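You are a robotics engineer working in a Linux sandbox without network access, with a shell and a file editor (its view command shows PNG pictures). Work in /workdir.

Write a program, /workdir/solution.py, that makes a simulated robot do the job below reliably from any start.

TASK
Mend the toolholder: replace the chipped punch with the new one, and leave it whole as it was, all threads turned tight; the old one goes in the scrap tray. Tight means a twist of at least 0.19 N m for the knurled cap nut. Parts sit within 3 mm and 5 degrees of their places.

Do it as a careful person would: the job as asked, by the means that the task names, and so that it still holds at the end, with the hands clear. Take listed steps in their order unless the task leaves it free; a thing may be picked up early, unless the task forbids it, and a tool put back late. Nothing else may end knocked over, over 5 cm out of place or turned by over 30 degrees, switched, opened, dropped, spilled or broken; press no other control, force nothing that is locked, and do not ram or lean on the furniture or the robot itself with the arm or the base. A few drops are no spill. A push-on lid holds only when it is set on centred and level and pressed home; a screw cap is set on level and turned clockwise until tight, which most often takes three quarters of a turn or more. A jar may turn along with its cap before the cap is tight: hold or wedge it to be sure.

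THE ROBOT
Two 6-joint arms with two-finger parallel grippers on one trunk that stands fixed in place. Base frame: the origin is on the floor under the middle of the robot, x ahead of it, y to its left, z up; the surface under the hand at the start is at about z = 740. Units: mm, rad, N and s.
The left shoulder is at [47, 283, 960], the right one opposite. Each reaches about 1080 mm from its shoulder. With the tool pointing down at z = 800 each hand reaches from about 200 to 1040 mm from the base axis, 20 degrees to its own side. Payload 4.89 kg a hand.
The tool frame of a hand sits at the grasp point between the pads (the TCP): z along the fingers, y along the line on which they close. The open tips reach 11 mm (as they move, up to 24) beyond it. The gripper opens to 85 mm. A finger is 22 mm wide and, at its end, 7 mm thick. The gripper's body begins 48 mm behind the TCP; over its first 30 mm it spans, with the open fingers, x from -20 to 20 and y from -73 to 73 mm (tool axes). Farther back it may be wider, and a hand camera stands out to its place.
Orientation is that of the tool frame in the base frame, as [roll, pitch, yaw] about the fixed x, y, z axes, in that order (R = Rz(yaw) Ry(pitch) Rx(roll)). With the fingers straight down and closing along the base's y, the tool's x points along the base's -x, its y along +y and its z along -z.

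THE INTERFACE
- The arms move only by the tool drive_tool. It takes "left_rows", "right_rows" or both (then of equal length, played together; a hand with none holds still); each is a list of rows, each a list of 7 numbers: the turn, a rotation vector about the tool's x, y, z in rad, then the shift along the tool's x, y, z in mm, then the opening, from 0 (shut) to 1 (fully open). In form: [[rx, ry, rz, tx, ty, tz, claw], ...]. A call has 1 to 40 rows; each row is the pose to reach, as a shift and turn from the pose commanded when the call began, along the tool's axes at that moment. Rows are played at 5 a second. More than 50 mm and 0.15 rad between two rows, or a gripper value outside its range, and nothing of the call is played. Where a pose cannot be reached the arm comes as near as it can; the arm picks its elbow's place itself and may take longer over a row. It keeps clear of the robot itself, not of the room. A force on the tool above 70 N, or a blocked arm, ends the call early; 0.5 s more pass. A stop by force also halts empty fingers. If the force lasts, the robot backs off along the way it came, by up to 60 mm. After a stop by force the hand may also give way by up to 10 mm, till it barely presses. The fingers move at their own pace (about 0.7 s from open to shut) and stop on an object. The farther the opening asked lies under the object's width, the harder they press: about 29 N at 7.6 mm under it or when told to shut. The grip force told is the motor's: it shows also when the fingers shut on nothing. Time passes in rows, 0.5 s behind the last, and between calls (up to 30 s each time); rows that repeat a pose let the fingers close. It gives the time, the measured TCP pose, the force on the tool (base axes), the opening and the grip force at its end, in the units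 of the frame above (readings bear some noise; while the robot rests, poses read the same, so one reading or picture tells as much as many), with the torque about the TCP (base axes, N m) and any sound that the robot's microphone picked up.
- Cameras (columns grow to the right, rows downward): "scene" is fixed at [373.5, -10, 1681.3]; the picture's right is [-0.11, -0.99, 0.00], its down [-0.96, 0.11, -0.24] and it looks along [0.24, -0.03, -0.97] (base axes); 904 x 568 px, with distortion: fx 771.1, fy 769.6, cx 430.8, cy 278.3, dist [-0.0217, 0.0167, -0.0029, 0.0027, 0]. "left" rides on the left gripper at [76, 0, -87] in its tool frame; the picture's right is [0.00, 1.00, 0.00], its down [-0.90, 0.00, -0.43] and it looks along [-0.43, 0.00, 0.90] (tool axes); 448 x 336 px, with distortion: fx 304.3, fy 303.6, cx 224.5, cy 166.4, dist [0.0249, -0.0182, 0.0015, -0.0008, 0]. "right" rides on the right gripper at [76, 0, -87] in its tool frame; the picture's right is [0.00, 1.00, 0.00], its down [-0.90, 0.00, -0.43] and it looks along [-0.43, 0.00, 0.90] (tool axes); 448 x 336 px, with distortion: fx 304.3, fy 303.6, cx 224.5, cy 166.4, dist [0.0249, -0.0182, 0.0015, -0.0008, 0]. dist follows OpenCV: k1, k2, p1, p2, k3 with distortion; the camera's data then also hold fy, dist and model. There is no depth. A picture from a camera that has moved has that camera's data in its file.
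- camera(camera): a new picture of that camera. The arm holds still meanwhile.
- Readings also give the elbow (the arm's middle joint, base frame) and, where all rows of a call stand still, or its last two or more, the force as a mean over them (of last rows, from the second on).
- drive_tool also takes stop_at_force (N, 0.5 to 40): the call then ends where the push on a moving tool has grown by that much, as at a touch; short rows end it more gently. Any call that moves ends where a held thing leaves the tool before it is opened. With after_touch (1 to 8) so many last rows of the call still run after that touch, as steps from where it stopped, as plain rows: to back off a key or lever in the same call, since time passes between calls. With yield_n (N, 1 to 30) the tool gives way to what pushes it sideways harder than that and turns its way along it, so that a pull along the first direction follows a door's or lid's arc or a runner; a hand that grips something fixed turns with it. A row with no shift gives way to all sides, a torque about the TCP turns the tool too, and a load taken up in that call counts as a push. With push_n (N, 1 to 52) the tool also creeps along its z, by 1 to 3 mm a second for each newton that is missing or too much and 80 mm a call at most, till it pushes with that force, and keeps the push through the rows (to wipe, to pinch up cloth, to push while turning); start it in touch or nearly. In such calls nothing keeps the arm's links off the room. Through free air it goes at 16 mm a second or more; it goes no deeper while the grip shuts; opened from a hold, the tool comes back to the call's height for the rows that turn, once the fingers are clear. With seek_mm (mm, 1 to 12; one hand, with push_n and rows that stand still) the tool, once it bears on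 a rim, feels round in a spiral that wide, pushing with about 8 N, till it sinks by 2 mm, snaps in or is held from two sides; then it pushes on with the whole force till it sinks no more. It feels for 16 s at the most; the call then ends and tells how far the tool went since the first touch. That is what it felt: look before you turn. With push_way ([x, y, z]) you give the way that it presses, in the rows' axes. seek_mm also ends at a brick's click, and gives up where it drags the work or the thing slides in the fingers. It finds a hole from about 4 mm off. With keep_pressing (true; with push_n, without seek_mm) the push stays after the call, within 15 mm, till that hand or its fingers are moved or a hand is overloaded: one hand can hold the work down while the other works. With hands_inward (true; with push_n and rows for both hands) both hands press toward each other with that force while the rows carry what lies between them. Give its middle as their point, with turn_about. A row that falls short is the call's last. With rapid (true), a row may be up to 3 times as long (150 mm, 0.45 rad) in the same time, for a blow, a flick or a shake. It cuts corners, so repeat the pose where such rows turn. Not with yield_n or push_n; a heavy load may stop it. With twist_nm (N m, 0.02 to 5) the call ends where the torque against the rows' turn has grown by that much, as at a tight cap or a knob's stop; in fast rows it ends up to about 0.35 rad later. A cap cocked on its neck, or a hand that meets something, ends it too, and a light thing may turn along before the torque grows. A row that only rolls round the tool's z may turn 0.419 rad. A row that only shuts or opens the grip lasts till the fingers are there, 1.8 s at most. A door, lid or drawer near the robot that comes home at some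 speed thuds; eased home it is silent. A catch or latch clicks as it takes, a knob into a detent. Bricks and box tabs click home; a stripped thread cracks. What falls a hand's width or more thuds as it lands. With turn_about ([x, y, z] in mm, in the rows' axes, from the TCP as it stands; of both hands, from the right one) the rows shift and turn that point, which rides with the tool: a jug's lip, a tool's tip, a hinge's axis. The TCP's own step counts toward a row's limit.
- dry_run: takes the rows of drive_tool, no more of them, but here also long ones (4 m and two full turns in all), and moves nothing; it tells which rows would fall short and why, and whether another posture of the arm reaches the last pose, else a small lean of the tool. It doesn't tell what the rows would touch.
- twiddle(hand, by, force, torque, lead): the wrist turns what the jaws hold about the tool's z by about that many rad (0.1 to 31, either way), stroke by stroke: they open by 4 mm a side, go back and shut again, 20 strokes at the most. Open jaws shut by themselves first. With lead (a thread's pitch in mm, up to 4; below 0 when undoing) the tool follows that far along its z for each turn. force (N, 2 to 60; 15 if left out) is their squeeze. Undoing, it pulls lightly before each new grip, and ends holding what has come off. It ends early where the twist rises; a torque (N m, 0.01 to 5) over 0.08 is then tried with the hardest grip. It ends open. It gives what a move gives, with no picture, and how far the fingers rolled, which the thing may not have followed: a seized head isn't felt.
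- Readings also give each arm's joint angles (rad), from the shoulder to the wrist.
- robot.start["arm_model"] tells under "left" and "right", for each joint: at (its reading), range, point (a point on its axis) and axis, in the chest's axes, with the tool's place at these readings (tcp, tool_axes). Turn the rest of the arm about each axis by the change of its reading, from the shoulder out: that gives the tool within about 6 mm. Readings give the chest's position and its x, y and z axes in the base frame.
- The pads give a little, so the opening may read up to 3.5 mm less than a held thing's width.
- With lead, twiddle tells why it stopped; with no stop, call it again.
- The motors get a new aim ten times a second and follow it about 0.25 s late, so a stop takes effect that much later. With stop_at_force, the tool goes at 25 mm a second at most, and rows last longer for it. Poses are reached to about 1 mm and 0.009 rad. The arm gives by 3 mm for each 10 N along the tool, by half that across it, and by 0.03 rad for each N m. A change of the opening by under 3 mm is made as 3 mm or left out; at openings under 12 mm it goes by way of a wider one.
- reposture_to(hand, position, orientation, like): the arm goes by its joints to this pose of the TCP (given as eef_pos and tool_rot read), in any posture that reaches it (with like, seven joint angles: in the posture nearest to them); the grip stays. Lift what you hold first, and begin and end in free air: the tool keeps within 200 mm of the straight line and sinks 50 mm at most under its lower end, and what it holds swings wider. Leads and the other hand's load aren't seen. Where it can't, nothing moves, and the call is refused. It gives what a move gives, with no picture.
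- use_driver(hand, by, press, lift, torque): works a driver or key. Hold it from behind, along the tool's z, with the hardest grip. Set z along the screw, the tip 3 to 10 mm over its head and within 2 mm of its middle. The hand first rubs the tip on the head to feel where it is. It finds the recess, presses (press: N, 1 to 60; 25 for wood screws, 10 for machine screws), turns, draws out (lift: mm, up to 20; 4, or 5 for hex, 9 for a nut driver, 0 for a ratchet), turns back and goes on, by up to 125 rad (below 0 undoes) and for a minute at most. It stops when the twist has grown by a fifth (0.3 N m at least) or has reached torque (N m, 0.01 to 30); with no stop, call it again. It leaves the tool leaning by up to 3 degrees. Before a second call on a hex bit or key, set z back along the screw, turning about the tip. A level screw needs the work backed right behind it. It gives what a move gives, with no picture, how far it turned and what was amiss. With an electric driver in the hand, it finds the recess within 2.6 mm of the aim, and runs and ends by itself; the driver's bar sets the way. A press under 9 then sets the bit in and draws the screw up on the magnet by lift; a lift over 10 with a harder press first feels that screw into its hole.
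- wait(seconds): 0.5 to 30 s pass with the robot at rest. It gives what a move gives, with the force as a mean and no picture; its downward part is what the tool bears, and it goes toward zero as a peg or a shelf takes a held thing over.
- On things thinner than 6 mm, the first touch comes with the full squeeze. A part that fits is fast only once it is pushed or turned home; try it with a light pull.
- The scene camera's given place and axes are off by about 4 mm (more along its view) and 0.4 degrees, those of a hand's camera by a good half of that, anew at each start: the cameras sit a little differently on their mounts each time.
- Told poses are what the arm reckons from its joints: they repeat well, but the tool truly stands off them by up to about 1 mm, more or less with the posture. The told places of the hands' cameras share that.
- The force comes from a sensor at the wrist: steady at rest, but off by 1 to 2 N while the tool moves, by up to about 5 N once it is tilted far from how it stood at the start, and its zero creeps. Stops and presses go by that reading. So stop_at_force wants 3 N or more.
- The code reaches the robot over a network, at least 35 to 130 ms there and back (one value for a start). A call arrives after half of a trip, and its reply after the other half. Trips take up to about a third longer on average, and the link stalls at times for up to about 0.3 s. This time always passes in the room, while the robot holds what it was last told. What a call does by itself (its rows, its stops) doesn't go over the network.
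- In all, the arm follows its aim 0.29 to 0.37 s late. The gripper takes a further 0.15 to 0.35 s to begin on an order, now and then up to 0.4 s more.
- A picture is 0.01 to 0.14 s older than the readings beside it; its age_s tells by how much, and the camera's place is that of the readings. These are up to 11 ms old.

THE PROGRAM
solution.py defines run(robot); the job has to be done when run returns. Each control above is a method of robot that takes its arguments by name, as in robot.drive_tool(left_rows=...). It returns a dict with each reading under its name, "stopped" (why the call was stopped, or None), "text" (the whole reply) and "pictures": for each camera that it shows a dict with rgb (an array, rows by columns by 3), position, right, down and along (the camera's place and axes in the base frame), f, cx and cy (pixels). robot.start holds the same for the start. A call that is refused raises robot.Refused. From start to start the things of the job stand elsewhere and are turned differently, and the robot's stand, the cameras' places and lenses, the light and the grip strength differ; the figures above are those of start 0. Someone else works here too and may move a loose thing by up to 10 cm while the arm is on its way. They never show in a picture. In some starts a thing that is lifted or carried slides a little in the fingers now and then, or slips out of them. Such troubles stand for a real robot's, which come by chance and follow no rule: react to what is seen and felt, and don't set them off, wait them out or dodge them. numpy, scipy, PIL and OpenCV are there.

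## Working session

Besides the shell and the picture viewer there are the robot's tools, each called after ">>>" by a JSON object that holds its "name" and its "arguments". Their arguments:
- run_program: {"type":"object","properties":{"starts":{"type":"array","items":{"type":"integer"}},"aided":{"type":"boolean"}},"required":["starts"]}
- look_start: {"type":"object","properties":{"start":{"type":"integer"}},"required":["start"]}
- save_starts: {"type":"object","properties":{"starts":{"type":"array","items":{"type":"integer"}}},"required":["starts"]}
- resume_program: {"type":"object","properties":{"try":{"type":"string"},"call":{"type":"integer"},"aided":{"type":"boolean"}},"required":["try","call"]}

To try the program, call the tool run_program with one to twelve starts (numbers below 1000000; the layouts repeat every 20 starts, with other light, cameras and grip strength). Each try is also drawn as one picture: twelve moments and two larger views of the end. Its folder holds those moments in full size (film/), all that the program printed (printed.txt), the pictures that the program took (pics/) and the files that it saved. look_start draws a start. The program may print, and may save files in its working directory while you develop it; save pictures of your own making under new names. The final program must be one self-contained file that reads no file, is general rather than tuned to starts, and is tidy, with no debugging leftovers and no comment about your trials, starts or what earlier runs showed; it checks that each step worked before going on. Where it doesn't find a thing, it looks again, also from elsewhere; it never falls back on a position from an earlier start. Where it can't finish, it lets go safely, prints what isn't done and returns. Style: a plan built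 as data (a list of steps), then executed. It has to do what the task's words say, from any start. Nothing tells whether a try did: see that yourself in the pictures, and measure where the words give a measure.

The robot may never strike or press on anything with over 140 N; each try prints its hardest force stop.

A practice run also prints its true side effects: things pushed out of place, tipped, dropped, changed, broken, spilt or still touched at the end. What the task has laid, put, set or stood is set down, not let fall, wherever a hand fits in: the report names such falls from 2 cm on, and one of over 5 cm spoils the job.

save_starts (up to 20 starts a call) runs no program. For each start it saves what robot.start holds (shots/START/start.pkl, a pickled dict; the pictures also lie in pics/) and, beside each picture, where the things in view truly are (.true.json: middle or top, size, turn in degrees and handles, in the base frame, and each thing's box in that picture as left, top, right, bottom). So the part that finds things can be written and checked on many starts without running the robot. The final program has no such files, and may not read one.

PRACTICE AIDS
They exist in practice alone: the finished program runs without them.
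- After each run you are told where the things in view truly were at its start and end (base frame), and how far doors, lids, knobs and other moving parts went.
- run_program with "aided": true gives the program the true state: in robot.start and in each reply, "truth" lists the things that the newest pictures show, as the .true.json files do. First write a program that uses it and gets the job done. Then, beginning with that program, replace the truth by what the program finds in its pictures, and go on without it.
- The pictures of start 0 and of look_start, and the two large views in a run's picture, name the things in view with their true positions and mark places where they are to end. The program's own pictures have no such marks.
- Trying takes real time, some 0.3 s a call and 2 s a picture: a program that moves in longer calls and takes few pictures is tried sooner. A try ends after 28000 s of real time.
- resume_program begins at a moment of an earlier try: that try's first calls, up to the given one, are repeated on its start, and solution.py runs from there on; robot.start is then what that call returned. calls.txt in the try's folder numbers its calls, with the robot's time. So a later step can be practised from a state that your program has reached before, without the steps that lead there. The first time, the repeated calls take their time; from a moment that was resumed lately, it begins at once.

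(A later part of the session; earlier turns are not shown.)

```bash
cd /workdir && cat src/4_bench.py src/6_plan.py
```

```text
# ----------------------------------------------------------------------------------------- the bench

class Bench:
    """What is known of the board and the things on it. `holder` lies on the board, on the holder's axis;
    `bumps` are where the fingertips met something unforeseen."""

    def __init__(self, holder):
        self.holder, self.tray, self.places, self.bumps = holder, None, {}, []
        self.place_holder(holder, (OLD, SLEEVE, WASHER, NUT))

    def place_holder(self, holder, stack=()):
        for part, frame in self.places.items():
            if self.on_axis(frame):
                self.places[part] = at_height(holder, frame[2, 3])
        self.holder, self.centre, self.z = holder, holder[:3, 3], holder[2, 3]
        self.places.update({part: self.seat(part) for part in stack})

    def seat(self, part):
        return moved(self.holder, part.seat * UP)

    def on_axis(self, frame):
        return frame is not None and apart(frame[:3, 3], self.centre) < 1e-3

    def covered(self, part):
        """Whether the holder holds something in this part's place or over it."""
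        return any(other is not part and other.width >= part.width and self.on_axis(frame)
                   for other, frame in self.places.items())

    def may_hold(self, part, middles):
        """Which of these points could be the middle of that part, unless it is seated in the holder."""
        x, y, z = apply(np.linalg.inv(self.holder), middles).T
        possible = (x > -330) & (x < BOARD_HALF[0] + 75) & (abs(y) < 460)
        possible &= part.solid | (np.hypot(x, y) > 10) | (z > 66)
        for other, frame in self.places.items():
            if other is not part and (part.solid == other.solid or not self.on_axis(frame)):
                possible &= np.linalg.norm(middles - other.middle(frame), axis=1) > 12
        return possible

    def in_tray(self, part, frame):
        x, y, z = apply(np.linalg.inv(self.tray), part.middle(frame))
        return abs(x) < TRAY_HALF[0] - 7 and abs(y) < TRAY_HALF[1] - 7 and z < TRAY_FLOOR + part.length / 2 + 4

    def below_rim(self, part, frame):
        return apply(frame, part.hull)[:, 2].max() < self.z + TRAY_RIM + 6


class Relief:
    """A map of how high the bench is, one pixel to the mm, leaving out one part."""

    def __init__(self, bench, without=None):
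        self.z, self.to_map = bench.z, pose([400, 520, 0]) @ np.linalg.inv(bench.holder)
        bodies = [apply(bench.holder, grid((-x, x), (-y, y), [top]))
                  for x, y, top in ((*BOARD_HALF, 0), (44, 37, 7), (23, 60, 7), (36.5, 52.5, PLATE_TOP))]
        bodies += [apply(bench.holder, circle(17.7, NECK_TOP)[:, :3]), *bench.bumps]
        if bench.tray is not None:
            x, y = TRAY_HALF
            bodies.append(apply(bench.tray, grid((-x, x), (-y, y), [TRAY_FLOOR])))
            for wall in (grid((x - 4, x), (-y, y), [TRAY_RIM]), grid((-x, x), (y - 4, y), [TRAY_RIM])):
                bodies += [apply(bench.tray, wall), apply(bench.tray, wall * [-1, -1, 1])]
        leaflet = 400 + BOARD_HALF[0] + LEAFLET_GAP
        for part, frame in bench.places.items():
            x, _, z = apply(self.to_map @ frame, part.hull).T
            leaflet = max(leaflet, (x - (z + BOARD_THICKNESS) / LEAFLET_SLOPE).max())
            if part is not without:
                bodies += [apply(frame, drum) for drum in part.slices]
        heights = np.full((1040, 800), -BOARD_THICKNESS, np.float32)
        for body in sorted((apply(self.to_map, body) for body in bodies), key=lambda body: body[:, 2].max()):
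            cv2.fillConvexPoly(heights, cv2.convexHull(np.int32(np.rint(body[:, :2]))), float(body[:, 2].max()))
        slope = ((np.arange(800) - leaflet) * LEAFLET_SLOPE).clip(0, LEAFLET_HEIGHT) - BOARD_THICKNESS
        self.firm, self.maps = heights, {0: np.maximum(heights, np.float32(slope))}

    def at(self, image, points):
        columns, rows = np.rint(apply(self.to_map, points)[..., :2]).astype(int).clip(0, (799, 1039)).T
        return image[rows, columns]

    def ground(self, points, margin=0):
        """The z of the bench under points, with every thing made wider by the margin."""
        if margin not in self.maps:
            disc = cv2.getStructuringElement(cv2.MORPH_ELLIPSE, (2 * margin + 1,) * 2)
            self.maps[margin] = cv2.dilate(self.maps[0], disc)
        return self.z + self.at(self.maps[margin], points)

    def firm_ground(self, points):
        """The z of the bench under points, without the leaflet, whose place is known only roughly."""
        return self.z + self.at(self.firm, points)

    def clearance(self, part, frame):
        points = apply(frame, part.hull)
        return (points[:, 2] - self.firm_ground(points)).min()

    def gap(self, points, margin=0):
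        return (points[:, 2] - self.ground(points, margin)).min()

    def room(self, points):
        """How much side room the points have, up to 12 mm; 0 if they touch something."""
        room = 0
        for margin in (1, 3, 6, 12):
            if self.gap(points, margin) < 0.7:
                break
            room = margin
        return room

    def plausibility(self, part, frame):
        """How well a pose suits the bench, up to 1: a part rests on something, and leans only against something."""
        touching = 1 - 0.3 * ramp(abs(self.clearance(part, frame)), 2.5, 9)
        if part.is_stable(frame):
            return touching
        return touching * (0.88 if np.ptp(self.ground(apply(frame, part.hull), 3)) > 2 else 0.7)

    def openness(self, points, z):
        """How far each point is from anything higher than z."""
        return self.at(cv2.distanceTransform(np.uint8(self.z + self.maps[0] < z), cv2.DIST_L2, 5), points)


def candidates(part, views, bench, random):
    """Rough poses of a part at up to three places in the pictures, as (likeness, frame), the best first."""
    ground = Relief(bench, part).firm_ground
    middles, axes = (np.vstack(each) for each in zip(*(guesses(part, view, ground, random) for view in views)))
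    keep, found = bench.may_hold(part, middles), []
    for score, frame in climb(part, views, middles[keep], axes[keep], random) if keep.any() else ():
        if all(apart(part.middle(frame), part.middle(other)) > 25 for _, other in found):
            found.append((score, frame))
    return found[:3]


def best_of(part, views, bench, rough):
    """The best exact pose that the rough ones lead to, as (score, frame)."""
    frames, relief = [frame for each in rough for frame in settle(part, views, each)], Relief(bench, part)
    middles = np.array([part.middle(frame) for frame in frames])
    scores = likeness(part, views, middles, np.array(frames)[:, :3, 2], 1) * bench.may_hold(part, middles)
    scores *= [agreement(part, views, frame) * relief.plausibility(part, frame) for frame in frames]
    return scores.max(), frames[scores.argmax()]


def recognise(part, views, bench, guess, random):
    """The part's exact pose in close pictures, as (score, frame): first its place, then how it lies there."""
    _, frame = best_of(part, views, bench, [guess] + [each for _, each in candidates(part, views, bench, random)])
    rough = [frame]
    for centre in (frame, guess) if np.linalg.norm(part.middle(guess) - part.middle(frame)) > 6 else (frame,):
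        middles, axes = part.middle(centre) + 4 * random.normal(size=(5000, 3)), unit(random.normal(size=(5000, 3)))
        rough += [each for _, each in climb(part, views, middles, axes, random)[:4]]
    return best_of(part, views, bench, rough)


Move = namedtuple('Move', 'start grip goal')


def poses_alike(part, frame):
    """The frames that describe the same pose of the part and in which a grip closes level."""
    count = 24 if abs(frame[2, 2]) > 0.999 else 2
    frames = [frame @ pose([0, 0, 0], turn('z', 2 * math.pi * k / count)) for k in range(count)]
    if part.two_way and count == 2:
        frames += [each @ pose(part.length * UP, turn('y', math.pi)) for each in frames]
    return frames


def plain_grip(part):
    """The tool in the frame of a part that is gripped from straight above."""
    return pose(part.grip * UP, FINGERS_DOWN)


@lru_cache(maxsize=None)
def slanted_grips(part):
    """Other grips as (worth, tool in the part's frame): the more of the part between the pads, the better."""
    tip, grips = reach_of_tips(part.width), []
    axis = grid([0], [0], np.arange(part.rings[0][1] + 3 if part.solid else 0, part.length) + 0.5)
    for lean in np.radians(np.arange(-165, 181, 15)):
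        rotation = turn('y', lean) @ FINGERS_DOWN
        for depth, share in grid(np.arange(-13, 7), (0.35, 0.55, 0.75)):
            tcp = share * part.length * UP - (tip + depth) * rotation[:, 2]
            x, _, z = ((axis - tcp) @ rotation).T
            held = axis[(abs(x) < 11) & (z < tip) & (z > tip - 36), 2]
            if len(held) >= min(8, 0.6 * part.length) and ((part.hull - tcp) @ rotation[:, 2]).min() > -42:
                grips.append((min(len(held), 22) - 0.15 * abs(held.mean() - 0.45 * part.length), pose(tcp, rotation)))
    return grips


def slant(tool):
    return math.pi - tilt_of(tool)


def ease(arm, relief, tool, opening, held_width):
    """How well the hand fits at a pose, by its room, its spin and the arm's stretch; 0 if it does not."""
    if slant(tool) > STEEPEST_TOOL or not arm.reaches(tool) or not arm.reaches(moved(tool, 95 * UP)):
        return 0
    room = relief.room(arm.hull(tool, opening, held_width))
    return room and room + 6 + tool[1, 1] - arm.stretch(tool) / 200


def best_frame(arm, relief, part, frames, grip):
    """Of the frames, the one in which the hand fits best with that grip; None if it fits in none."""
    eases = [ease(arm, relief, frame @ grip, part.width + JAW_PLAY, part.width) for frame in frames]
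    return frames[np.argmax(eases)] if max(eases) > 0 else None


def first_goal(arm, relief, part, goals, grip):
    """The first of the goals, each a list of frames, that can be reached with that grip."""
    frames = (best_frame(arm, relief, part, goal, grip) for goal in goals)
    return next((frame for frame in frames if frame is not None), None)


def plan_move(arm, relief, part, frame, goals, slanted=True):
    """How to take the part from its frame to one of the goals, as a Move; None if there is no way."""
    starts, grips = poses_alike(part, frame), [plain_grip(part)]
    if slanted and goals:
        def cost(entry):
            steepest = max(min(slant(each @ entry[1]) for each in frames[:4]) for frames in (starts, goals[0]))
            return 30 * steepest - entry[0]
        grips += [grip for _, grip in sorted(slanted_grips(part), key=cost)]
    for grip in grips:
        start = best_frame(arm, relief, part, starts, grip)
        goal = None if start is None else first_goal(arm, relief, part, goals, grip)
        if goal is not None:
            return Move(start, grip, goal)
    return None


def plan_drag(arm, relief, part, frame):
    """How to draw a part into the open with the shut fingertips on it: (the tool there, the shift) or None."""
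    points, middle = apply(frame, part.hull), part.middle(frame)
    ways = np.array([turn('z', heading)[0] for heading in np.radians(np.arange(0, 360, 20))])
    paths = points + (ways[:, None] * np.array([6, 18, DRAG])[:, None])[:, :, None]
    openness = relief.openness(paths.reshape(-1, 3), points[:, 2].min() + 3).reshape(paths.shape[:3]).clip(0, 25)
    top = points[np.hypot(*(points - middle).T[:2]) < max(11, part.width / 2), 2].max()
    for way in ways[np.argsort(-(openness.min(2) + openness.mean(2)).sum(1))[:6]]:
        for ahead in (0, 5):
            point = [*(middle + ahead * way)[:2], top + reach_of_tips(0)]
            tools = [arm.upright(point, spin) for spin in np.linspace(-2.8, 2.8, 23)]
            eases = [min(ease(arm, relief, moved(tool, shift * way), 0, 0) for shift in (0, DRAG)) for tool in tools]
            if max(eases) > 0:
                return tools[np.argmax(eases)], DRAG * way
    return None


def standing(part, point):
    """A goal: the part upright on that point."""
    return poses_alike(part, pose(point))


def lying(part, point, headings=range(0, 360, 15)):
    """A goal: the part on its side over that point, its top pointing to one of the headings (in degrees)."""
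    tilt = part.lying_tilt
    frame = part.placed(part.rest_height(tilt) * UP, turn('y', tilt)[:, 2])
    return [pose(point, turn('z', heading)) @ each
            for heading in np.radians(headings) for each in poses_alike(part, frame)[:2]]


Step = namedtuple('Step', 'words action things')

PLAN = [
    Step('find the toolholder', Job.find_holder, ()),
    Step('find the scrap tray', Job.find_scrap_tray, ()),
    Step('find the new punch', Job.find_spare, ()),
    Step('unscrew the cap nut and put it aside', Job.take_off, (NUT,)),
    Step('take off the washer', Job.take_off, (WASHER,)),
    Step('take off the sleeve', Job.take_off, (SLEEVE,)),
    Step('lay the chipped punch in the scrap tray', Job.scrap, (OLD,)),
    Step('put in the new punch', Job.fit_in, (NEW,)),
    Step('put the sleeve back', Job.fit_in, (SLEEVE,)),
    Step('put the washer back', Job.fit_in, (WASHER,)),
    Step('set the cap nut on', Job.fit_in, (NUT,)),
    Step('turn the cap nut tight', Job.tighten, ()),
    Step('see that the chipped punch still lies in the tray', Job.scrap, (OLD,)),
    Step('take the hand away', Job.withdraw, ()),
]


def carry_out(job, step):
    for job.round in range(ROUNDS):
        try:
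            if step.action(job, *step.things):
                return
        except (Mishap, job.robot.Refused) as mishap:
            print(f'{step.words}: {mishap}; trying again')
            job.setbacks += 1
            job.recover()
    raise Stuck(f'it did not work in {ROUNDS} rounds')


def run(robot):
    job = Job(robot)
    for number, step in enumerate(PLAN):
        try:
            carry_out(job, step)
        except Exception as reason:
            with suppress(robot.Refused):
                job.recover()
            print(f'Stopped: {reason}. Not done:', '; '.join(later.words for later in PLAN[number:]))
            return
    print('The toolholder is mended.')
```

```bash
cd /workdir && cat src/5_job.py
```

```text
# ------------------------------------------------------------------------------------------- the job

SURVEY = [(0, 0), (50, 170), (50, -170), (-150, 110), (-150, -110), (0, 340), (0, -340)]
Held = namedtuple('Held', 'part grip')


class Job:
    """The robot's skills at this bench. The steps of PLAN return True once their end is seen or felt."""

    def __init__(self, robot):
        self.robot = robot
        self.arms = [Arm(robot, side) for side in ('left', 'right')]
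        self.arm, self.bench, self.held = self.arms[0], None, None
        self.mount, self.white = np.eye(4), 190.0
        self.random = np.random.default_rng(1)
        self.set_down, self.setbacks, self.round = set(), 0, 0

    # Moving

    def stand_aside(self, arm):
        arm.go(arm.upright([450, 520 * arm.sign, TABLE_Z + 340], 0))

    def check_move(self, done):
        """After a move: whatever was held must still be held, and nothing may have stopped the arm."""
        if self.held and abs(self.arm.width - self.held.part.width) > 3 or 'left the tool' in (self.arm.stopped or ''):
            raise Mishap(f'the {self.held.part.name} slipped out' if self.held else 'something slipped out')
        if not done:
            raise Mishap('the arm was stopped: ' + self.arm.stopped)

    def travel(self, goal, opening=None):
        """Rise, and go across until the hand is at or above the goal. A held part may slide down a little."""
        arm, held = self.arm, self.held
        opening = arm.opening if opening is None else opening
        relief, level = Relief(self.bench, held and held.part), -math.inf
        sliding = held.part.length / 5 if held else 0
        for tool in [arm.aim] + arm.line(arm.aim, goal, 12):
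            points = arm.hull(tool, max(opening, arm.opening), min(opening, arm.opening))
            if held:
                points = np.vstack([points, apply(tool @ np.linalg.inv(held.grip), held.part.hull)])
            else:
                level = max(level, tool[2, 3] - points[:, 2].min() + self.bench.z + TRAVEL_HEIGHT)
            level = max(level, tool[2, 3] - relief.gap(points, 12) + 8 + sliding)
        if held and level > arm.aim[2, 3]:
            self.check_move(not arm.feel(level, 9, 5))
        elif level > arm.aim[2, 3] + 1:
            self.check_move(arm.go(at_height(arm.aim, level), step=30))
        arm.opening = opening
        self.check_move(arm.go(at_height(goal, max(level, goal[2, 3])), step=30 if held else 45))

    def gauge(self, opening, lowest):
        """How high the top of the stack is that the fingertips meet at that opening, round the holder's axis."""
        arm, tips = self.arm, reach_of_tips(opening)
        self.travel(pose(self.bench.centre + (120 + tips) * UP, self.bench.holder[:3, :3] @ FINGERS_DOWN), opening)
        met = arm.feel(self.bench.z + lowest - 7 + tips, 4, 3)
        return arm.pose[2, 3] - tips - self.bench.z if met else 0.0

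    # Looking

    def take_picture(self):
        arm = self.arm
        view = View(self.robot.camera(camera=arm.side)['pictures'][arm.side], self.mount, self.white)
        for points in fingers(arm.width - 4, reach_of_tips(arm.width) + 2):
            view.cover(apply(arm.pose, points * [1.1, 1, 1]))
        return view

    def scene(self):
        return View(self.robot.camera(camera='scene')['pictures']['scene'])

    def look(self, target, height, spin=0.0):
        """A picture from that height over the target, or from as near to there as the arm gets."""
        point = np.array([*target[:2], self.bench.z + height])
        back = 10 * unit((self.arm.shoulder - point) * [1, 1, 0])
        tools = (self.arm.upright(point + k * back, spin) for k in range(60))
        self.travel(next(tool for tool in tools if self.arm.reaches(moved(tool, 10 * UP))), FULL_OPEN)
        return self.take_picture()

    def survey(self, near):
        """Pictures of the whole board and round it, beginning near a point, then again from other sides."""
        targets = sorted(apply(self.bench.holder, np.column_stack([SURVEY, np.zeros(len(SURVEY))])),
                         key=lambda target: apart(target, near))
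        for spin in (0.3, -1.2):
            for target in targets:
                yield self.look(target, 210, spin)

    def inspect(self, part, guess, strictness=1.0):
        """The part's exact pose from two close pictures round a guess; None if it is not there."""
        for _ in range(3):
            target = part.middle(guess)
            views = [self.look(target, 135, (0, 0.9, -0.9)[self.setbacks % 3] + spin) for spin in (-0.55, 0.55)]
            score, guess = recognise(part, views, self.bench, guess, self.random)
            if score < strictness * part.doubt:
                return None
            if apart(part.middle(guess), target) < 30:
                break
        gap = Relief(self.bench, part).clearance(part, guess)
        return moved(guess, -gap * UP) if abs(gap) < (4.5 if part.is_stable(guess) else 2) else guess

    def hunt(self, part, near, strictness):
        """Go over the bench and inspect whatever looks like the part."""
        tried = []
        for view in self.survey(near):
            for score, guess in candidates(part, [view], self.bench, self.random):
                if score > 0.25 and all(apart(part.middle(guess), place) > 20 for place in tried):
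                    tried.append(part.middle(guess))
                    frame = self.inspect(part, guess, strictness)
                    if frame is not None:
                        return frame
        self.setbacks += 1
        return None

    def feel_for(self, part):
        """The part's pose if it is the top one in the holder, found by touch; else None."""
        if self.bench.covered(part):
            return None
        top = self.gauge(0 if part.solid else 15, part.seat + part.length)
        if top < part.seat + part.length - 2.5:
            return None
        frame = moved(self.bench.holder, (top - part.length) * UP)
        hanging = None if part.solid or top < 84 else self.inspect(part, frame)
        return frame if hanging is None else hanging

    def straighten(self, part):
        """Pinch over the neck from two sides, which rights a punch that leans in the bore; then feel for it."""
        arm, bench = self.arm, self.bench
        if not part.solid or bench.covered(part):
            return None
        for heading in (0, math.pi / 2):
            tool = pose(bench.centre + (NECK_TOP + 31) * UP, turn('z', heading) @ bench.holder[:3, :3] @ FINGERS_DOWN)
            self.travel(tool, 66)
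            if arm.feel(tool[2, 3], 5, 5):
                return None
            arm.jaws(part.width - SQUEEZE)
            caught = arm.width > part.width - 3
            arm.jaws(66)
            if not caught:
                return None
        return self.feel_for(part)

    def find(self, part):
        """The part's pose now: where it was last, else in the holder, else anywhere round about."""
        bench = self.bench
        last = bench.places.get(part)
        near = bench.centre if last is None else part.middle(last)
        seen = [] if last is None else [partial(self.inspect, part, last)]
        felt = [] if last is None else [partial(self.feel_for, part), partial(self.straighten, part)]
        sought = [partial(self.hunt, part, near, strictness) for strictness in (1.0, 0.7)]
        for way in (felt + seen if apart(near, bench.centre) < 15 else seen + felt) + sought:
            frame = way()
            if frame is not None:
                if apart(part.middle(frame), near) > 8:
                    bench.bumps.clear()
                bench.places[part] = frame
                return frame
        raise Stuck(f'the {part.name} is nowhere to be seen')

    def free_spots(self, part):
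        """Bare places on the board in easy reach, the handiest first. The same look measures the holder afresh."""
        bench = self.bench
        view = self.look(apply(bench.holder, [-30, 0, 0]), 200, 0.5)
        plate = fit(PLATE, [view], moved(bench.holder, PLATE_TOP * UP), [1, 1, 0, 0, 0, 0.02])
        if agreement(PLATE, [view], plate) > 0.7:
            bench.place_holder(moved(plate, -PLATE_TOP * UP))
        local = grid(np.arange(-92, 93, 8), np.arange(-200, 201, 8), [0])
        spots = apply(bench.holder, local)
        pixels = view.project(spots[:, None] + np.vstack([circle(radius, 0)[::5, :3] for radius in (8, 20, 32)]))
        bare = sample(view.colours['blue'] * view.clear, pixels).mean(1)
        relief = Relief(bench, part)
        room = relief.openness(spots, bench.z + 1)
        worth = np.minimum(room, 62) + 60 * np.minimum(bare, 0.95) - 0.1 * np.hypot(*local.T[:2]) - 0.05 * local[:, 0]
        chosen = []
        for k in np.argsort(-worth):
            if room[k] > 28 and len(chosen) < 10 and all(apart(spots[k], other) > 30 for other in chosen):
                if best_frame(self.arm, relief, part, standing(part, spots[k])[::4], plain_grip(part)) is not None:
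                    chosen.append(spots[k])
        return chosen

    # Handling

    def close_on(self, part, frame):
        """Shut the jaws on the part, which they centre between them."""
        arm = self.arm
        arm.jaws(part.width - SQUEEZE)
        if abs(arm.width - part.width) > 2.5:
            arm.jaws(max(arm.width, part.width) + JAW_PLAY)
            raise Mishap(f'the jaws did not close on the {part.name}')
        grip = np.linalg.inv(frame) @ pose(arm.pose[:3, 3], arm.aim[:3, :3])
        self.held = Held(part, moved(grip, -grip[:3, 1] * (grip[:3, 1] @ grip[:3, 3])))
        self.set_down.discard(part)
        self.bench.bumps.clear()

    def pick(self, part, frame, grip):
        arm, tool = self.arm, frame @ grip
        self.travel(tool, part.width + JAW_PLAY)
        if arm.feel(tool[2, 3], 6, 5) and arm.pose[2, 3] > tool[2, 3] + 2:
            if not self.bench.on_axis(frame):
                tips = fingers(arm.width, reach_of_tips(arm.width))[:2]
                self.bench.bumps += [apply(arm.pose, tip) - 12 * UP for tip in tips]
            raise Mishap(f'something is in the way of the {part.name}')
        self.close_on(part, frame)

    def draw_clear(self, part, frame):
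        """Slide a part that the jaws cannot get round into the open."""
        arm = self.arm
        self.bench.bumps.clear()
        plan = plan_drag(arm, Relief(self.bench, part), part, frame)
        if plan is None:
            raise Mishap(f'the hand cannot get at the {part.name}')
        tool, shift = plan
        self.travel(tool, 0)
        arm.feel(tool[2, 3] - 8, 4, 4)
        arm.play(arm.line(arm.aim, moved(arm.aim, shift), 4), push_n=4)
        self.bench.places[part] = moved(frame, 0.7 * shift)

    def release(self, frame):
        part, self.held = self.held.part, None
        self.arm.jaws(part.width + JAW_PLAY)
        self.bench.places[part] = frame

    def put(self, goal):
        """Lower the held part until it rests on something, and let go."""
        arm, part = self.arm, self.held.part
        tool = goal @ self.held.grip
        self.travel(tool)
        self.bench.places[part] = goal
        met = arm.feel(tool[2, 3] + 10, 5, 5) or arm.feel(tool[2, 3] - 16, 4, 2)
        self.check_move(True)
        if met and arm.pose[2, 3] < tool[2, 3] + 14:
            self.set_down.add(part)
        self.release(goal)

    def put_aside(self, part):
        """Stand the part on a bare place of the board, or else lay it there so that it can be stood up next."""
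        spots, bench = self.free_spots(part), self.bench
        frame, relief = bench.places[part], Relief(bench, part)
        if part is NUT and bench.on_axis(frame) and frame[2, 3] < bench.z + NUT.seat + THREAD_LENGTH + 2:
            self.unscrew(frame)
            goal = first_goal(self.arm, relief, part, [standing(part, spot) for spot in spots], self.held.grip)
            if goal is None:
                raise Mishap('there is no free place for the cap nut')
            return self.put(goal)
        for way in (standing, partial(lying, headings=range(105, 256, 15))):
            plan = plan_move(self.arm, relief, part, frame, [way(part, spot) for spot in spots])
            if plan:
                self.pick(part, plan.start, plan.grip)
                return self.put(plan.goal)
        if bench.on_axis(frame):
            raise Mishap(f'the hand cannot get at the {part.name}')
        self.draw_clear(part, frame)

    def insert(self, part, frame, grip, seat):
        """Lower the part onto the holder, feeling for the way in where it catches."""
        arm, bench = self.arm, self.bench
        self.pick(part, frame, grip)
        tool = seat @ self.held.grip
        self.travel(tool)
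        rest = tool[2, 3] + (THREAD_LENGTH if part is NUT else 0)
        for attempt in range(1 if part is NUT else 3):
            if attempt:
                arm.play([arm.aim] * 3, push_n=8, seek_mm=4)
                self.check_move(True)
            arm.feel(rest - 6, 6, 3)
            self.check_move(True)
            if arm.pose[2, 3] < rest + 4:
                break
        if arm.pose[2, 3] < rest + 9:
            return self.release(bench.seat(part))
        bench.places[part] = bench.seat(part)
        self.put(frame)
        self.free_spots(part)

    def grip_nut(self, z, spin):
        """Open round the nut, turn the hand to that spin and shut it again; gives the twist read with open jaws."""
        arm, frame = self.arm, at_height(self.bench.holder, z)
        tool = arm.upright(frame[:3, 3] + NUT.grip * UP, spin)
        if self.held:
            self.release(frame)
            self.check_move(arm.spin(spin - arm.wrist_angles(arm.aim)[3]) and arm.go(tool))
        else:
            self.travel(tool, NUT.width + JAW_PLAY)
            if arm.feel(tool[2, 3], 6, 5):
                raise Mishap('something is in the way of the cap nut')
        idle = arm.twist
        self.close_on(NUT, frame)
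        return idle

    def unscrew(self, frame):
        """Turn the nut off its thread, and end holding it."""
        z, rise = frame[2, 3], THREAD_PITCH * WRIST_STROKE / (2 * math.pi)
        for _ in range(max(1, math.ceil((self.bench.z + NUT.seat + THREAD_LENGTH - z) / rise))):
            self.grip_nut(z, -WRIST_STROKE / 2)
            self.check_move(self.arm.spin(WRIST_STROKE, rise))
            z += rise

    def twist_home(self, idle):
        """Turn the held nut on in small steps, to a firm twist or till the jaws slip on it; True if it is tight."""
        arm, most = self.arm, 0
        for _ in range(25):
            if arm.wrist_angles(arm.aim)[3] < -WRIST_LIMIT:
                return False
            arm.spin(-0.03)
            most = max(most, arm.twist - idle)
            if most > FIRM_TWIST:
                break
        return most > LEAST_TWIST

    def screw_down(self, frame):
        """Turn the nut down until it is tight, quickly at first and slowly near its seat."""
        arm, z, seat = self.arm, frame[2, 3], self.bench.z + NUT.seat
        rise = THREAD_PITCH * WRIST_STROKE / (2 * math.pi)
        for _ in range(8):
            idle = self.grip_nut(z, WRIST_STROKE / 2)
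            quick = WRIST_STROKE * np.clip((z - seat - 0.8) / rise, 0, 1)
            free = (arm.spin(-quick, step=0.3, push_n=4, twist_nm=0.15)
                    and arm.spin(quick - WRIST_STROKE, step=0.08, push_n=4, twist_nm=0.15))
            if not free and self.twist_home(idle):
                self.release(at_height(frame, seat))
                return True
            z = max(z - rise, seat)
        self.release(at_height(frame, z))
        return False

    def recover(self):
        """Let go of whatever is held where it cannot fall, and raise the hand."""
        arm = self.arm
        if self.held:
            part, grip = self.held
            if abs(arm.width - part.width) < 3 and 'left the tool' not in (arm.stopped or ''):
                arm.feel(arm.aim[2, 3] - 200, 5, 3)
            frame = arm.pose @ np.linalg.inv(grip)
            middle = part.middle(frame)
            if apart(middle, self.bench.centre) < 15:
                self.release(self.bench.seat(part))
            else:
                middle[2] = Relief(self.bench, part).ground(middle) + part.rest_height(tilt_of(frame))
                self.release(part.placed(middle, frame[:3, 2]))
        if self.bench:
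            arm.go(at_height(arm.aim, max(arm.aim[2, 3], self.bench.z + 135)), step=20)

    # Steps

    def overviews(self):
        """Pictures of the table: as it is, with the arms aside, and from each hand."""
        yield self.scene()
        for arm in self.arms:
            self.stand_aside(arm)
        yield self.scene()
        for arm in self.arms:
            for x in (560, 720):
                arm.go(arm.upright([x, 60 * arm.sign, TABLE_Z + 320], 0))
                yield View(self.robot.camera(camera=arm.side)['pictures'][arm.side])
            self.stand_aside(arm)

    def calibrate(self, views, slack):
        """Find the holder and how the camera sits on the hand, both from pictures of the holder's plate."""
        plate = moved(self.bench.holder, PLATE_TOP * UP)

        def placing(values, view):
            return np.linalg.inv(view.told @ nudge(values)) @ plate @ nudge(values[6:])
        values = adjust(PLATE, views, placing, [3, 3, 3, 0.006, 0.006, 0.006, 3, 3, slack, 0, 0, 0.02],
                        (10, 8, 6, 4, 3, 2, 1.5, 1.5))
        self.mount, plate = nudge(values), plate @ nudge(values[6:])
        for view in views:
            view.frame = view.told @ self.mount
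        self.bench.place_holder(moved(plate, -PLATE_TOP * UP), self.bench.places)
        steel = apply(plate, grid((-12, 0, 12), (-44, 44), [0]))
        self.white = np.percentile(np.vstack([sample(view.rgb, view.project(steel)) for view in views]), 60, axis=0)
        return agreement(PLATE, views, plate) > 0.65

    def measure_holder(self, holder):
        self.bench, self.mount = Bench(holder), np.eye(4)
        views = [self.look(self.bench.centre, 220, 0.5)]
        for holder in find_plates(views[0], self.bench.centre, 90)[:1]:
            self.bench = bench = Bench(holder)
            views += [self.look(bench.centre, 140, spin) for spin in (1.9, 0, -1.9)]
            if self.calibrate(views, 3):
                error = self.gauge(15, NUT.seat + NUT.length - 8) - NUT.seat - NUT.length
                if abs(error) < 10:
                    bench.place_holder(moved(bench.holder, error * UP), bench.places)
                    return self.calibrate(views, 0)
        return False

    def find_holder(self):
        for view in self.overviews():
            for holder in find_plates(view, (700, 0), 450):
                left, right = self.arms
                near_enough = left.reaches(left.upright(holder[:3, 3] + 150 * UP, 0))
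                self.arm, other = (left, right) if near_enough else (right, left)
                self.stand_aside(other)
                if self.measure_holder(holder):
                    return True
        raise Stuck('the toolholder is nowhere to be seen')

    def find_scrap_tray(self):
        bench = self.bench
        rough = find_tray(self.scene(), bench.z)
        rough = bench.tray if rough is None else rough
        near = bench.centre if rough is None else rough[:3, 3]
        for view in chain((self.look(near, 210, spin) for spin in (0, 0.6)), self.survey(near)):
            tray = find_tray(view, bench.z)
            if tray is not None:
                bench.tray = tray
                return True
        raise Stuck('the scrap tray is nowhere to be seen')

    def find_spare(self):
        return self.find(NEW) is not None

    def take_off(self, part):
        if apart(part.middle(self.find(part)), self.bench.centre) < 70:
            self.put_aside(part)
        return apart(part.middle(self.bench.places[part]), self.bench.centre) >= 70

    def scrap(self, part):
        bench = self.bench
        frame = self.find(part)
        self.find_scrap_tray()
        inside = bench.in_tray(part, frame)
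        if inside and (part in self.set_down and bench.below_rim(part, frame) or self.round > 3):
            return True
        floor = apply(bench.tray, TRAY_FLOOR * UP)
        lengthwise = math.degrees(math.atan2(bench.tray[1, 1], bench.tray[0, 1])) + np.r_[-40:41:20, 140:221:20]
        for way in (partial(lying, headings=lengthwise), lying, standing):
            plan = plan_move(self.arm, Relief(bench, part), part, frame, [way(part, floor)])
            if plan:
                self.pick(part, plan.start, plan.grip)
                self.put(plan.goal)
                return False
        if not inside:
            self.put_aside(part)
        return inside

    def fit_in(self, part):
        bench = self.bench
        frame = self.find(part)
        if bench.on_axis(frame):
            if frame[2, 3] < bench.z + part.seat + (THREAD_LENGTH if part is NUT else 0) + 1.8:
                return True
        elif tilt_of(frame) < 0.01:
            plan = plan_move(self.arm, Relief(bench, part), part, frame, [poses_alike(part, bench.seat(part))], False)
            if plan:
                self.insert(part, *plan)
                return False
        self.put_aside(part)
        return False

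    def tighten(self):
        bench = self.bench
        if not bench.on_axis(bench.places[NUT]) and not self.fit_in(NUT):
            return False
        tight = self.screw_down(bench.places[NUT])
        seated = -2 < self.find(NUT)[2, 3] - bench.z - NUT.seat < 1
        if not seated:
            self.put_aside(NUT)
        return seated and tight

    def withdraw(self):
        self.check_move(self.arm.go(at_height(self.arm.aim, self.bench.z + 220)))
        self.travel(self.arm.home, FULL_OPEN)
        return True
```

```bash
cd /workdir && cat src/2_vision.py; cat dev/wrap.py dev/inj.py
```

```text
# -------------------------------------------------------------------------------------------- seeing

def sample(image, pixels):
    """The image's values at pixels (an array of any shape), interpolated."""
    flat = np.asarray(pixels, np.float32).reshape(-1, 2)
    width = max(1, min(len(flat), 4096))
    padded = np.resize(flat, (max(1, -(-len(flat) // width)), width, 2))
    values = cv2.remap(image, padded, None, cv2.INTER_LINEAR, borderMode=cv2.BORDER_REPLICATE)
    return values.reshape(padded.size // 2, -1)[:len(flat)].reshape(pixels.shape[:-1] + image.shape[2:])


def edge_quality(slope_x, slope_y, normal_x, normal_y, rgb):
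    """How steep an edge with that normal is, and how clear it is from 0 to 1."""
    across = ((slope_x * normal_x + slope_y * normal_y) ** 2).mean(-1)
    along = ((slope_x * normal_y - slope_y * normal_x) ** 2).mean(-1)
    grain = (1.2 + 0.022 * rgb.mean(-1)) ** 2
    return np.sqrt(across), across / (across + 4 * along + grain)


class View:
    """A picture with its camera. `mount` corrects the told camera frame; `white` is how steel looks."""

    def __init__(self, picture, mount=np.eye(4), white=190.0):
        axes = np.column_stack([picture[key] for key in ('right', 'down', 'along')])
        self.told = pose(picture['position'], Rot.from_matrix(axes).as_matrix())
        self.frame, self.white = self.told @ mount, white
        self.focus = np.array([picture['f'], picture.get('fy', picture['f'])])
        self.centre = np.array([picture['cx'], picture['cy']])
        self.dist = np.array(picture.get('dist', np.zeros(5)), float)
        self.rgb = cv2.GaussianBlur(np.asarray(picture['rgb'], np.float32), (0, 0), 0.6)
        hues = cv2.GaussianBlur(self.rgb - self.rgb.mean(-1, keepdims=True), (0, 0), 0.6)
        self.slopes = [cv2.Sobel(self.rgb + 1.3 * hues, -1, 1 - k, k, scale=1 / 8) for k in (0, 1)]
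        self.clear = np.zeros(self.rgb.shape[:2], np.float32)
        self.clear[3:-3, 3:-3] = 1

    def pixels(self, local):
        flat = (local[..., :2] / np.maximum(local[..., 2:], 1.0)).clip(-1.5, 1.5)
        x, y = flat[..., 0], flat[..., 1]
        k1, k2, p1, p2, k3 = self.dist
        r2 = x * x + y * y
        radial = 1 + r2 * (k1 + r2 * (k2 + r2 * k3))
        return np.stack([x * radial + 2 * p1 * x * y + p2 * (r2 + 2 * x * x),
                         y * radial + 2 * p2 * x * y + p1 * (r2 + 2 * y * y)], -1) * self.focus + self.centre

    def project(self, points):
        return self.pixels((points - self.frame[:3, 3]) @ self.frame[:3, :3])

    def on_level(self, pixels, z):
        """The points at height z that these pixels show."""
        flat = cv2.undistortPoints(np.float64((pixels - self.centre) / self.focus)[:, None], LEVEL, self.dist)[:, 0]
        rays = np.column_stack([flat, np.ones(len(flat))]) @ self.frame[:3, :3].T
        return self.frame[:3, 3] + rays * ((z - self.frame[2, 3]) / np.minimum(rays[:, 2], -0.05))[:, None]

    def cover(self, points):
        """Leave out what lies behind a convex body."""
        cv2.fillConvexPoly(self.clear, cv2.convexHull(self.project(points).astype(np.int32)), 0)

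    def sharpness(self, pixels, normals):
        slope_x, slope_y, rgb = (sample(image, pixels) for image in (*self.slopes, self.rgb))
        return edge_quality(slope_x, slope_y, normals[..., :1], normals[..., 1:], rgb)

    @cached_property
    def edge_maps(self):
        """Edge quality for eight directions of the edge: widely blurred, and sharp."""
        maps = [edge_quality(*self.slopes, -math.sin(angle), math.cos(angle), self.rgb)[1] ** 2
                for angle in np.arange(8) * math.pi / 8]
        return [np.array([cv2.GaussianBlur(each, (0, 0), blur) for each in maps]) for blur in (2.0, 0.6)]

    @cached_property
    def colours(self):
        """For each material, how much each pixel looks like it, from 0 to 1."""
        r, g, b = np.moveaxis(np.float32(self.rgb / self.white), -1, 0)
        total = r + g + b + 0.06
        warm, pink, light = (r - b) / total, (r + b - 2 * g) / total, total / 3
        return {
            'gold': ramp(warm, 0.08, 0.16) * ramp(pink, -0.04, -0.08),
            'bronze': np.maximum(ramp(warm, 0.14, 0.19), ramp(warm, 0, 0.08) * ramp(light, 0.45, 0.3))
            * ramp(abs(pink), 0.14, 0.09),
            'brown': ramp(warm, -0.03, 0.02) * ramp(warm - pink + 0.2 * light, 0.27, 0.22) * ramp(light, 0.75, 0.55)
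            * ramp(abs(pink - 0.06), 0.17, 0.11),
            'steel': ramp(abs(warm + 0.01), 0.09, 0.05) * ramp(light, 0.2, 0.35),
            'black': ramp(warm, 0.08, 0.03)
            * np.maximum(ramp(light, 0.35, 0.22), ramp(warm, -0.11, -0.08) * ramp(light, 0.85, 0.65)),
            'blue': ramp(warm, -0.06, -0.09) * ramp(light, 0.12, 0.2),
            'red': ramp(pink, 0.12, 0.2) * ramp(warm, 0.1, 0.2),
        }


def traces(shape, view, placed):
    """The shape's visible edge points with their pixels and normals; `placed` is in the camera's frame."""
    edges = shape.outline(np.linalg.inv(placed)[:3, 3])
    pixels = view.pixels(apply(placed, edges[:, :3]))
    tangents = view.pixels(apply(placed, edges[:, :3] + 0.1 * edges[:, 3:])) - pixels
    seen = sample(view.clear, pixels) > 0.99
    return edges[seen, :3], pixels[seen], unit(tangents[seen, ::-1] * [1, -1])


def adjust(shape, views, placing, slack, reaches):
    """The values for which placing(values, view) lays the shape on the pictures' edges.

    `slack` is how far each value may be expected from zero; `reaches` are the search widths in pixels.
    """
    slack = np.array(slack, float)
    free, values = np.flatnonzero(slack), np.zeros(len(slack))
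    for reach in reaches:
        rows, gaps, weights = [], [], []
        steps = np.arange(-reach - 0.5, reach + 0.6, 0.5)
        for view in views:
            points, pixels, normals = traces(shape, view, placing(values, view))
            if len(points) < 5:
                continue
            strength, quality = view.sharpness(pixels[:, None] + steps[:, None] * normals[:, None], normals[:, None])
            peak = (strength[:, 1:-1] >= strength[:, :-2]) & (strength[:, 1:-1] >= strength[:, 2:])
            merit = peak * quality[:, 1:-1] * strength[:, 1:-1] ** 0.4 * np.exp(-0.5 * (steps[1:-1] / reach) ** 2)
            index, best = np.arange(len(points)), merit.argmax(1) + 1
            before, at, after = (strength[index, best + k] for k in (-1, 0, 1))
            between = 0.25 * (after - before) / np.maximum(2 * at - before - after, 1e-6)
            gaps.append(steps[best] + between.clip(-0.3, 0.3))
            weights.append((merit.max(1) > 0) * quality[index, best] ** 2)
            shifted = [view.pixels(apply(placing(values + 1e-3 * change, view), points))
                       for change in np.diag(slack)[free]]
            rows.append(np.column_stack([1e3 * ((other - pixels) * normals).sum(1) for other in shifted]))
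        if not rows:
            break
        rows, gaps, weights = np.vstack(rows), np.concatenate(gaps), np.concatenate(weights)
        step, spread = np.zeros(len(free)), max(0.5, 0.3 * reach)
        for scale in (3, 1.5, 1, 1):
            weight = 0.25 * weights / (spread ** 2 + ((gaps - rows @ step) / scale) ** 2)
            step = np.linalg.solve(rows.T @ (weight[:, None] * rows) + np.eye(len(free)),
                                   rows.T @ (weight * gaps) - values[free] / slack[free])
        values[free] += step * slack[free]
    return values


def fit(shape, views, frame, slack, pivot=None, reaches=(4, 3, 2, 1.5, 1.5)):
    """The shape's frame, refined by shifts and turns along the axes of `pivot`."""
    pivot = pose(frame[:3, 3]) if pivot is None else pivot
    rest = np.linalg.inv(pivot) @ frame
    seen_from = {view: np.linalg.inv(view.frame) @ pivot for view in views}
    values = adjust(shape, views, lambda values, view: seen_from[view] @ nudge(values) @ rest, slack, reaches)
    return pivot @ nudge(values) @ rest


def agreement(shape, views, frame):
    """How well the shape's outline lies on edges of the pictures, from 0 to 1."""
    qualities = [np.zeros(5)]
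    for view in views:
        _, pixels, normals = traces(shape, view, np.linalg.inv(view.frame) @ frame)
        if len(pixels):
            across = pixels[:, None] + np.array([[-0.6], [0], [0.6]]) * normals[:, None]
            qualities.append(view.sharpness(across, normals[:, None])[1].max(1))
    return float(np.concatenate(qualities).mean())


def likeness(part, views, middles, axes, sharp):
    """For many poses of a part at once: how well outline and colours match the pictures, from 0 to 1."""
    outlines, skins, halos = part.aspects
    total, weight = 0, 0
    for view in views:
        toward = unit(view.frame[:3, 3] - middles)
        cosine = (toward * axes).sum(1).clip(-1, 1)
        front = unit(toward - cosine[:, None] * axes + 1e-6)
        basis = np.float32(np.stack([front, np.cross(axes, front), axes], 1) @ view.frame[:3, :3])
        origins = np.float32((middles - view.frame[:3, 3]) @ view.frame[:3, :3])[:, None]
        aspect = np.rint(np.degrees(np.arccos(cosine)) / 10).astype(int)
        points, tangents = origins + outlines[aspect, :, :3] @ basis, outlines[aspect, :, 3:] @ basis
        ways = tangents[..., :2] * points[..., 2:] - points[..., :2] * tangents[..., 2:]
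        direction = np.rint(np.arctan2(ways[..., 1], ways[..., 0]) * 8 / math.pi).astype(int) % 8
        pixels = np.rint(view.pixels(points)).astype(int).clip(0, np.array(view.clear.shape[::-1]) - 1)
        seen = view.clear[pixels[..., 1], pixels[..., 0]]
        edge = (seen * view.edge_maps[sharp][direction, pixels[..., 1], pixels[..., 0]]).sum(1) / (seen.sum(1) + 1)
        shares = []
        for points in (skins[aspect], halos[aspect]):
            pixels = view.pixels(origins + points @ basis)
            upper = points[..., 2] + part.length / 2 > (part.steel_foot or -math.inf)
            own, steel = (sample(view.colours[colour], pixels) for colour in (part.colour, 'steel'))
            weights = np.where(upper, 1, 0.4) * sample(view.clear, pixels)
            shares.append((np.where(upper, own, steel) * weights).sum(1) / (weights.sum(1) + 0.5))
        colour = ramp(shares[0], 0.1, 0.9) * (1 - 0.6 * shares[1])
        total, weight = total + seen.mean(1) * edge * (0.1 + 0.9 * colour), weight + seen.mean(1)
    return total / np.maximum(weight, 0.8 * len(views))


def guesses(part, view, ground, random, count=6000):
    """Random poses of the part, resting on the ground, that cover a pixel of the part's colour."""
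    chance = (view.colours[part.colour] ** 2 * view.clear).ravel().astype(float) + 1e-9
    rows, columns = np.divmod(random.choice(chance.size, count, p=chance / chance.sum()), view.clear.shape[1])
    heading, leaning = random.uniform(0, 2 * math.pi, count), random.random(count) < 0.35
    tilt = np.where(leaning, random.uniform(0.2, max(part.stable_tilts) + 0.3, count),
                    random.choice(part.stable_tilts, count))
    axes = np.column_stack([np.sin(tilt) * np.cos(heading), np.sin(tilt) * np.sin(heading), np.cos(tilt)])
    offsets = axes * (random.uniform(part.steel_foot, part.length, (count, 1)) - part.length / 2)
    footing = leaning[:, None] * random.normal(size=(count, 3)) * part.length / 2
    floor = TABLE_Z + BOARD_THICKNESS
    for _ in range(2):
        levels = floor + part.rest_height(tilt) + offsets[:, 2]
        middles = view.on_level(np.column_stack([columns, rows]), levels) - offsets
        floor = ground(middles + footing)
    if not part.solid:
        middles += unit(np.cross(axes, random.normal(size=(count, 3)))) * random.uniform(0, part.width / 2, (count, 1))
    middles[:, 2] = floor + part.rest_height(tilt)
    return middles, axes


def climb(part, views, middles, axes, random):
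    """Improve the likeliest of many poses by random steps. Gives unlike ones as (likeness, frame), the best first."""
    rise = 0.7 if len(views) > 1 else 0.1
    for count, spread, sharp in ((160, 3.0, 0), (100, 2.0, 0), (60, 1.5, 1), (40, 1.0, 1), (30, 0.6, 1), (30, 0.4, 1)):
        order = np.argsort(-likeness(part, views, middles, axes, sharp))
        kinds = np.rint(np.column_stack([middles[:, :2] / 12, 2.5 * axes])[order])
        order = order[np.sort(np.unique(kinds, axis=0, return_index=True)[1])][:count]
        noise = random.normal(size=(2, 16, len(order), 3)) * spread
        noise[:, 0], noise[1, :6] = 0, 0
        middles = (middles[order] + noise[0] * [1, 1, rise]).reshape(-1, 3)
        axes = unit(axes[order] + noise[1] * 1.5 / max(part.length, part.width)).reshape(-1, 3)
    scores, found = likeness(part, views, middles, axes, 1), []
    for k in np.argsort(-scores):
        frame = part.placed(middles[k], axes[k])
        if all(np.linalg.norm(middles[k] - part.middle(other)) > 6 or frame[:3, 2] @ other[:3, 2] < 0.97
               for _, other in found):
            found.append((scores[k], frame))
    return found


def settle(part, views, frame):
    """Exact poses near a rough one: the one that fits freely and, if one is near, that of a stable rest."""
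    frame = fit(part, views, frame, [3, 3, 3, 0.1, 0.1, 0], frame @ pose(part.length / 2 * UP))
    middle = part.middle(frame)
    frames = [part.placed(middle, frame[:3, 2])]
    tilt, heading = tilt_of(frames[0]), math.atan2(frames[0][1, 2], frames[0][0, 2])
    for rest in part.stable_tilts:
        if abs(tilt - rest) < 0.5:
            resting = part.placed(middle, turn('yz', [rest, heading])[:, 2])
            slack = [2, 2, 2, 0, 0, 0.1 * math.sin(rest)]
            frames.append(fit(part, views, resting, slack, pose(middle), (3, 2, 1.5, 1.5)))
    return frames


def find_plates(view, centre, reach):
    """Where the four dark holes of the holder's plate may be, as frames on the board, the likeliest first."""
    steps = np.arange(-reach, reach + 1, 1.5)
    points = (grid(steps, steps, [TABLE_Z + BOARD_THICKNESS + PLATE_TOP]) + [*centre[:2], 0]).reshape(len(steps), -1, 3)
    pixels = view.project(points)
    light = sample(view.rgb, pixels).min(-1)
    around = cv2.morphologyEx(light, cv2.MORPH_CLOSE, cv2.getStructuringElement(cv2.MORPH_ELLIPSE, (11, 11)))
    holes = cv2.GaussianBlur((around - light) / (around + 30), (0, 0), 1.5) * sample(view.clear, pixels)
    yaws, scores = np.radians(np.arange(-90, 90, 3)), []
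    for yaw in yaws:
        shifts = np.rint(PLATE_HOLES @ turn('z', yaw)[:2, :2].T / 1.5).astype(int)
        corners = np.array([np.roll(holes, -shift, (0, 1)) for shift in shifts])
        scores.append(corners.min(0) + corners.mean(0))
    best, yaws, found = np.max(scores, 0), yaws[np.argmax(scores, 0)], []
    for _ in range(3):
        row, column = np.unravel_index(best.argmax(), best.shape)
        plate = fit(PLATE, [view], pose(points[row, column], turn('z', yaws[row, column])), [3, 3, 6, 0, 0, 0.05])
        found.append((agreement(PLATE, [view], plate), pose(points[row, column] - PLATE_TOP * UP, plate[:3, :3])))
        cv2.circle(best, (int(column), int(row)), 20, 0, -1)
    return [frame for score, frame in sorted(found, key=lambda each: -each[0]) if score > 0.45]


def find_tray(view, board_z):
    """The frame of the red tray on the board, x along its short side, if the picture shows all of it."""
    red = cv2.morphologyEx(np.uint8(view.colours['red'] * view.clear > 0.5), cv2.MORPH_OPEN, np.ones((3, 3)))
    for contour in cv2.findContours(red, cv2.RETR_EXTERNAL, cv2.CHAIN_APPROX_NONE)[0]:
        if len(contour) < 60:
            continue
        rim = np.float32(view.on_level(contour[:, 0], board_z + TRAY_RIM)[:, :2])
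        centre, size, angle = cv2.minAreaRect(rim)
        excess = np.sort(size) - 2 * np.array(TRAY_HALF)
        if excess.min() > -8 and excess.max() < 16 and cv2.contourArea(cv2.convexHull(rim)) > 0.88 * size[0] * size[1]:
            return pose([*centre, board_z], turn('z', math.radians(angle + 90 * (size[0] > size[1]))))
    return None




# ---- dev wrapper
import pickle, time, traceback, builtins
_run = run
_OUT = open('out.txt', 'w'); _LOG = []; _S = dict(clock=0, call=0, truth={})
_NAMES = {'punch':'new punch','chipped punch':'chipped punch','knurled cap nut':'cap nut','thrust washer':'washer','clamping sleeve':'sleeve','toolholder':'holder','scrap tray':'tray'}
np.set_printoptions(suppress=True, precision=1, linewidth=200)
def note(*a): builtins.print('[%d %.0f]' % (_S['call'], _S['clock']), *a, file=_OUT, flush=True)
def print(*a):
    note('PRINT', *a)
    if 'trying again' not in a[0]: builtins.print(*[str(x)[:110] for x in a])
def _f(x):
    if isinstance(x, Part): return x.name
    if isinstance(x, np.ndarray) and x.shape == (4, 4): return '%s t%.0f' % (x[:3, 3], math.degrees(tilt_of(x)))
    if isinstance(x, (float, np.floating)): return '%.2f' % x
    if isinstance(x, View): return 'view'
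    if isinstance(x, (list, tuple)): return '(' + ', '.join(_f(y) for y in x[:3]) + ')' if len(x) < 4 else '[%d]' % len(x)
    return str(x)
def _trace(owner, name):
    fn = getattr(owner, name)
    def w(self, *a, **k):
        t = time.process_time(); r = fn(self, *a, **k)
        extra = ''
        if name in ('inspect', 'feel_for') and r is not None and a[0].name in _S['truth']:
            T = _S['truth'][a[0].name]; extra = 'TRUE %s t%s err %s' % (T['centre'], T['tilt'], a[0].middle(r) - T['centre'])
        if name == 'measure_holder': extra = '%s mount %s white %s' % (_f(self.bench.holder), self.mount[:3, 3], self.white)
        note(name, *map(_f, a), '->', _f(r), extra, 'cpu %.1f' % (time.process_time() - t)); return r
    setattr(owner, name, w)
for _n in 'gauge inspect hunt close_on put draw_clear straighten insert measure_holder twist_home'.split(): _trace(Job, _n)
def _gtrace(name):
    fn = globals()[name]
    def w(part, views, *a):
        r = fn(part, views, *a); _LOG[-1].setdefault('asks', []).append((name, part.name, len(views), a[1] if name == 'recognise' else None))
        note(name, part.name, len(views), '->', _f(r)); return r
    globals()[name] = w
_gtrace('candidates'); _gtrace('recognise')
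_tp = Job.take_picture
def _take(self):
    v = _tp(self); _LOG.append(dict(call=_S['call'], pic=_S['pic'], pose=self.arm.pose.copy(), width=self.arm.width, mount=self.mount, white=self.white, holder=self.bench.holder, tray=self.bench.tray,
        places={p.name: f for p, f in self.bench.places.items()}, held=self.held and (self.held.part.name, self.held.grip), truth=dict(_S['truth']), seen=_S['seen'], step=_S['step'])); return v
Job.take_picture = _take
_co = carry_out
def carry_out(job, step):
    _S['job'] = job; _S['step'] = step.words; note('==', step.words)
    try: _co(job, step)
    except Exception: note(traceback.format_exc()); raise
class _Robot:
    def __init__(self, r): self.r = r; self.start = r.start; self.Refused = r.Refused
    def __getattr__(self, n):
        def call(**k):
            if n == 'drive_tool' and 'inject' in globals(): k = inject(self.r, k)
            r = getattr(self.r, n)(**k); _S['call'] += 1; _S['clock'] = r.get('clock', _S['clock'])
            if _S.pop('cut', False): r = dict(r, stopped='the held thing left the tool')
            for t in r.get('truth', []):
                if t['name'] in _NAMES: _S['truth'][_NAMES[t['name']]] = t
            if n == 'camera': _S['pic'] = r['pictures'][k['camera']]; _S['seen'] = [_NAMES.get(t['name']) for t in r.get('truth', [])]
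            if n == 'drive_tool':
                side = 'left' if 'left_rows' in k else 'right'
                if r['stopped'] or len(k) > 1 or len(k[side + '_rows']) == 1 or 'short' in r['text']:
                    note('   drive', len(k[side + '_rows']), {a: b for a, b in k.items() if 'rows' not in a}, r[side + '_eef_pos'], 'F', r[side + '_force'], 'tw', r[side + '_ft_torque'][2], 'w', r[side + '_width'], (r['stopped'] or '')[:150], 'SHORT ' + r['text'][:300] if 'short' in r['text'] else '')
            return r
        return call
def run(robot):
    try: _run(_Robot(robot))
    except Exception: note(traceback.format_exc()); builtins.print('CRASH')
    finally: pickle.dump(_LOG, open('log.pkl', 'wb'))

_R = np.random.default_rng(); _DONE = {}
def inject(robot, k):
    job = _S.get('job')
    if not job or not job.held or 'push_n' in k: return k
    key = job.arm.side + '_rows'; rows = np.array(k[key]); name = job.held.part.name
    way = job.arm.aim[:3, :3] @ rows[-1, 3:6]
    chance = 0.55 if np.hypot(*way[:2]) > 30 else 0.1 if way[2] > 30 else 0
    tag = (name, _S['step'])
    if len(rows) < 3 or _DONE.get(tag, 0) >= 1 or _R.random() > chance: return k
    _DONE[tag] = _DONE.get(tag, 0) + 1
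    cut = _R.integers(1, len(rows))
    rows = rows[:cut + 1]
    rows[-1] = rows[-2]; rows[-1, 6] = min(1, (job.held.part.width + 8) / 85)
    note('INJECT drop', name, cut)
    if _R.random() < 0.6:
        rows[-1, :2] += _R.normal(size=2).clip(-1, 1) * 0.09; rows[-2, 6] = rows[-1, 6]
    _S['cut'] = True
    return dict(k, **{key: rows.tolist()})
_find = Job.find
def _moved_find(self, part):
    f = _find(self, part)
    if not self.bench.on_axis(f) and _R.random() < 0.12 and tilt_of(f) < 0.01 and 'find' not in _S['step']:
        g = moved(f, np.r_[_R.uniform(-70, 70, 2), 0])
        if abs(Relief(self.bench, part).gap(apply(g, part.hull), 6)) < 2:
            note('INJECT moved', part.name, _f(g)); self.bench.places[part] = f = g
    return f
Job.find = _moved_find
```

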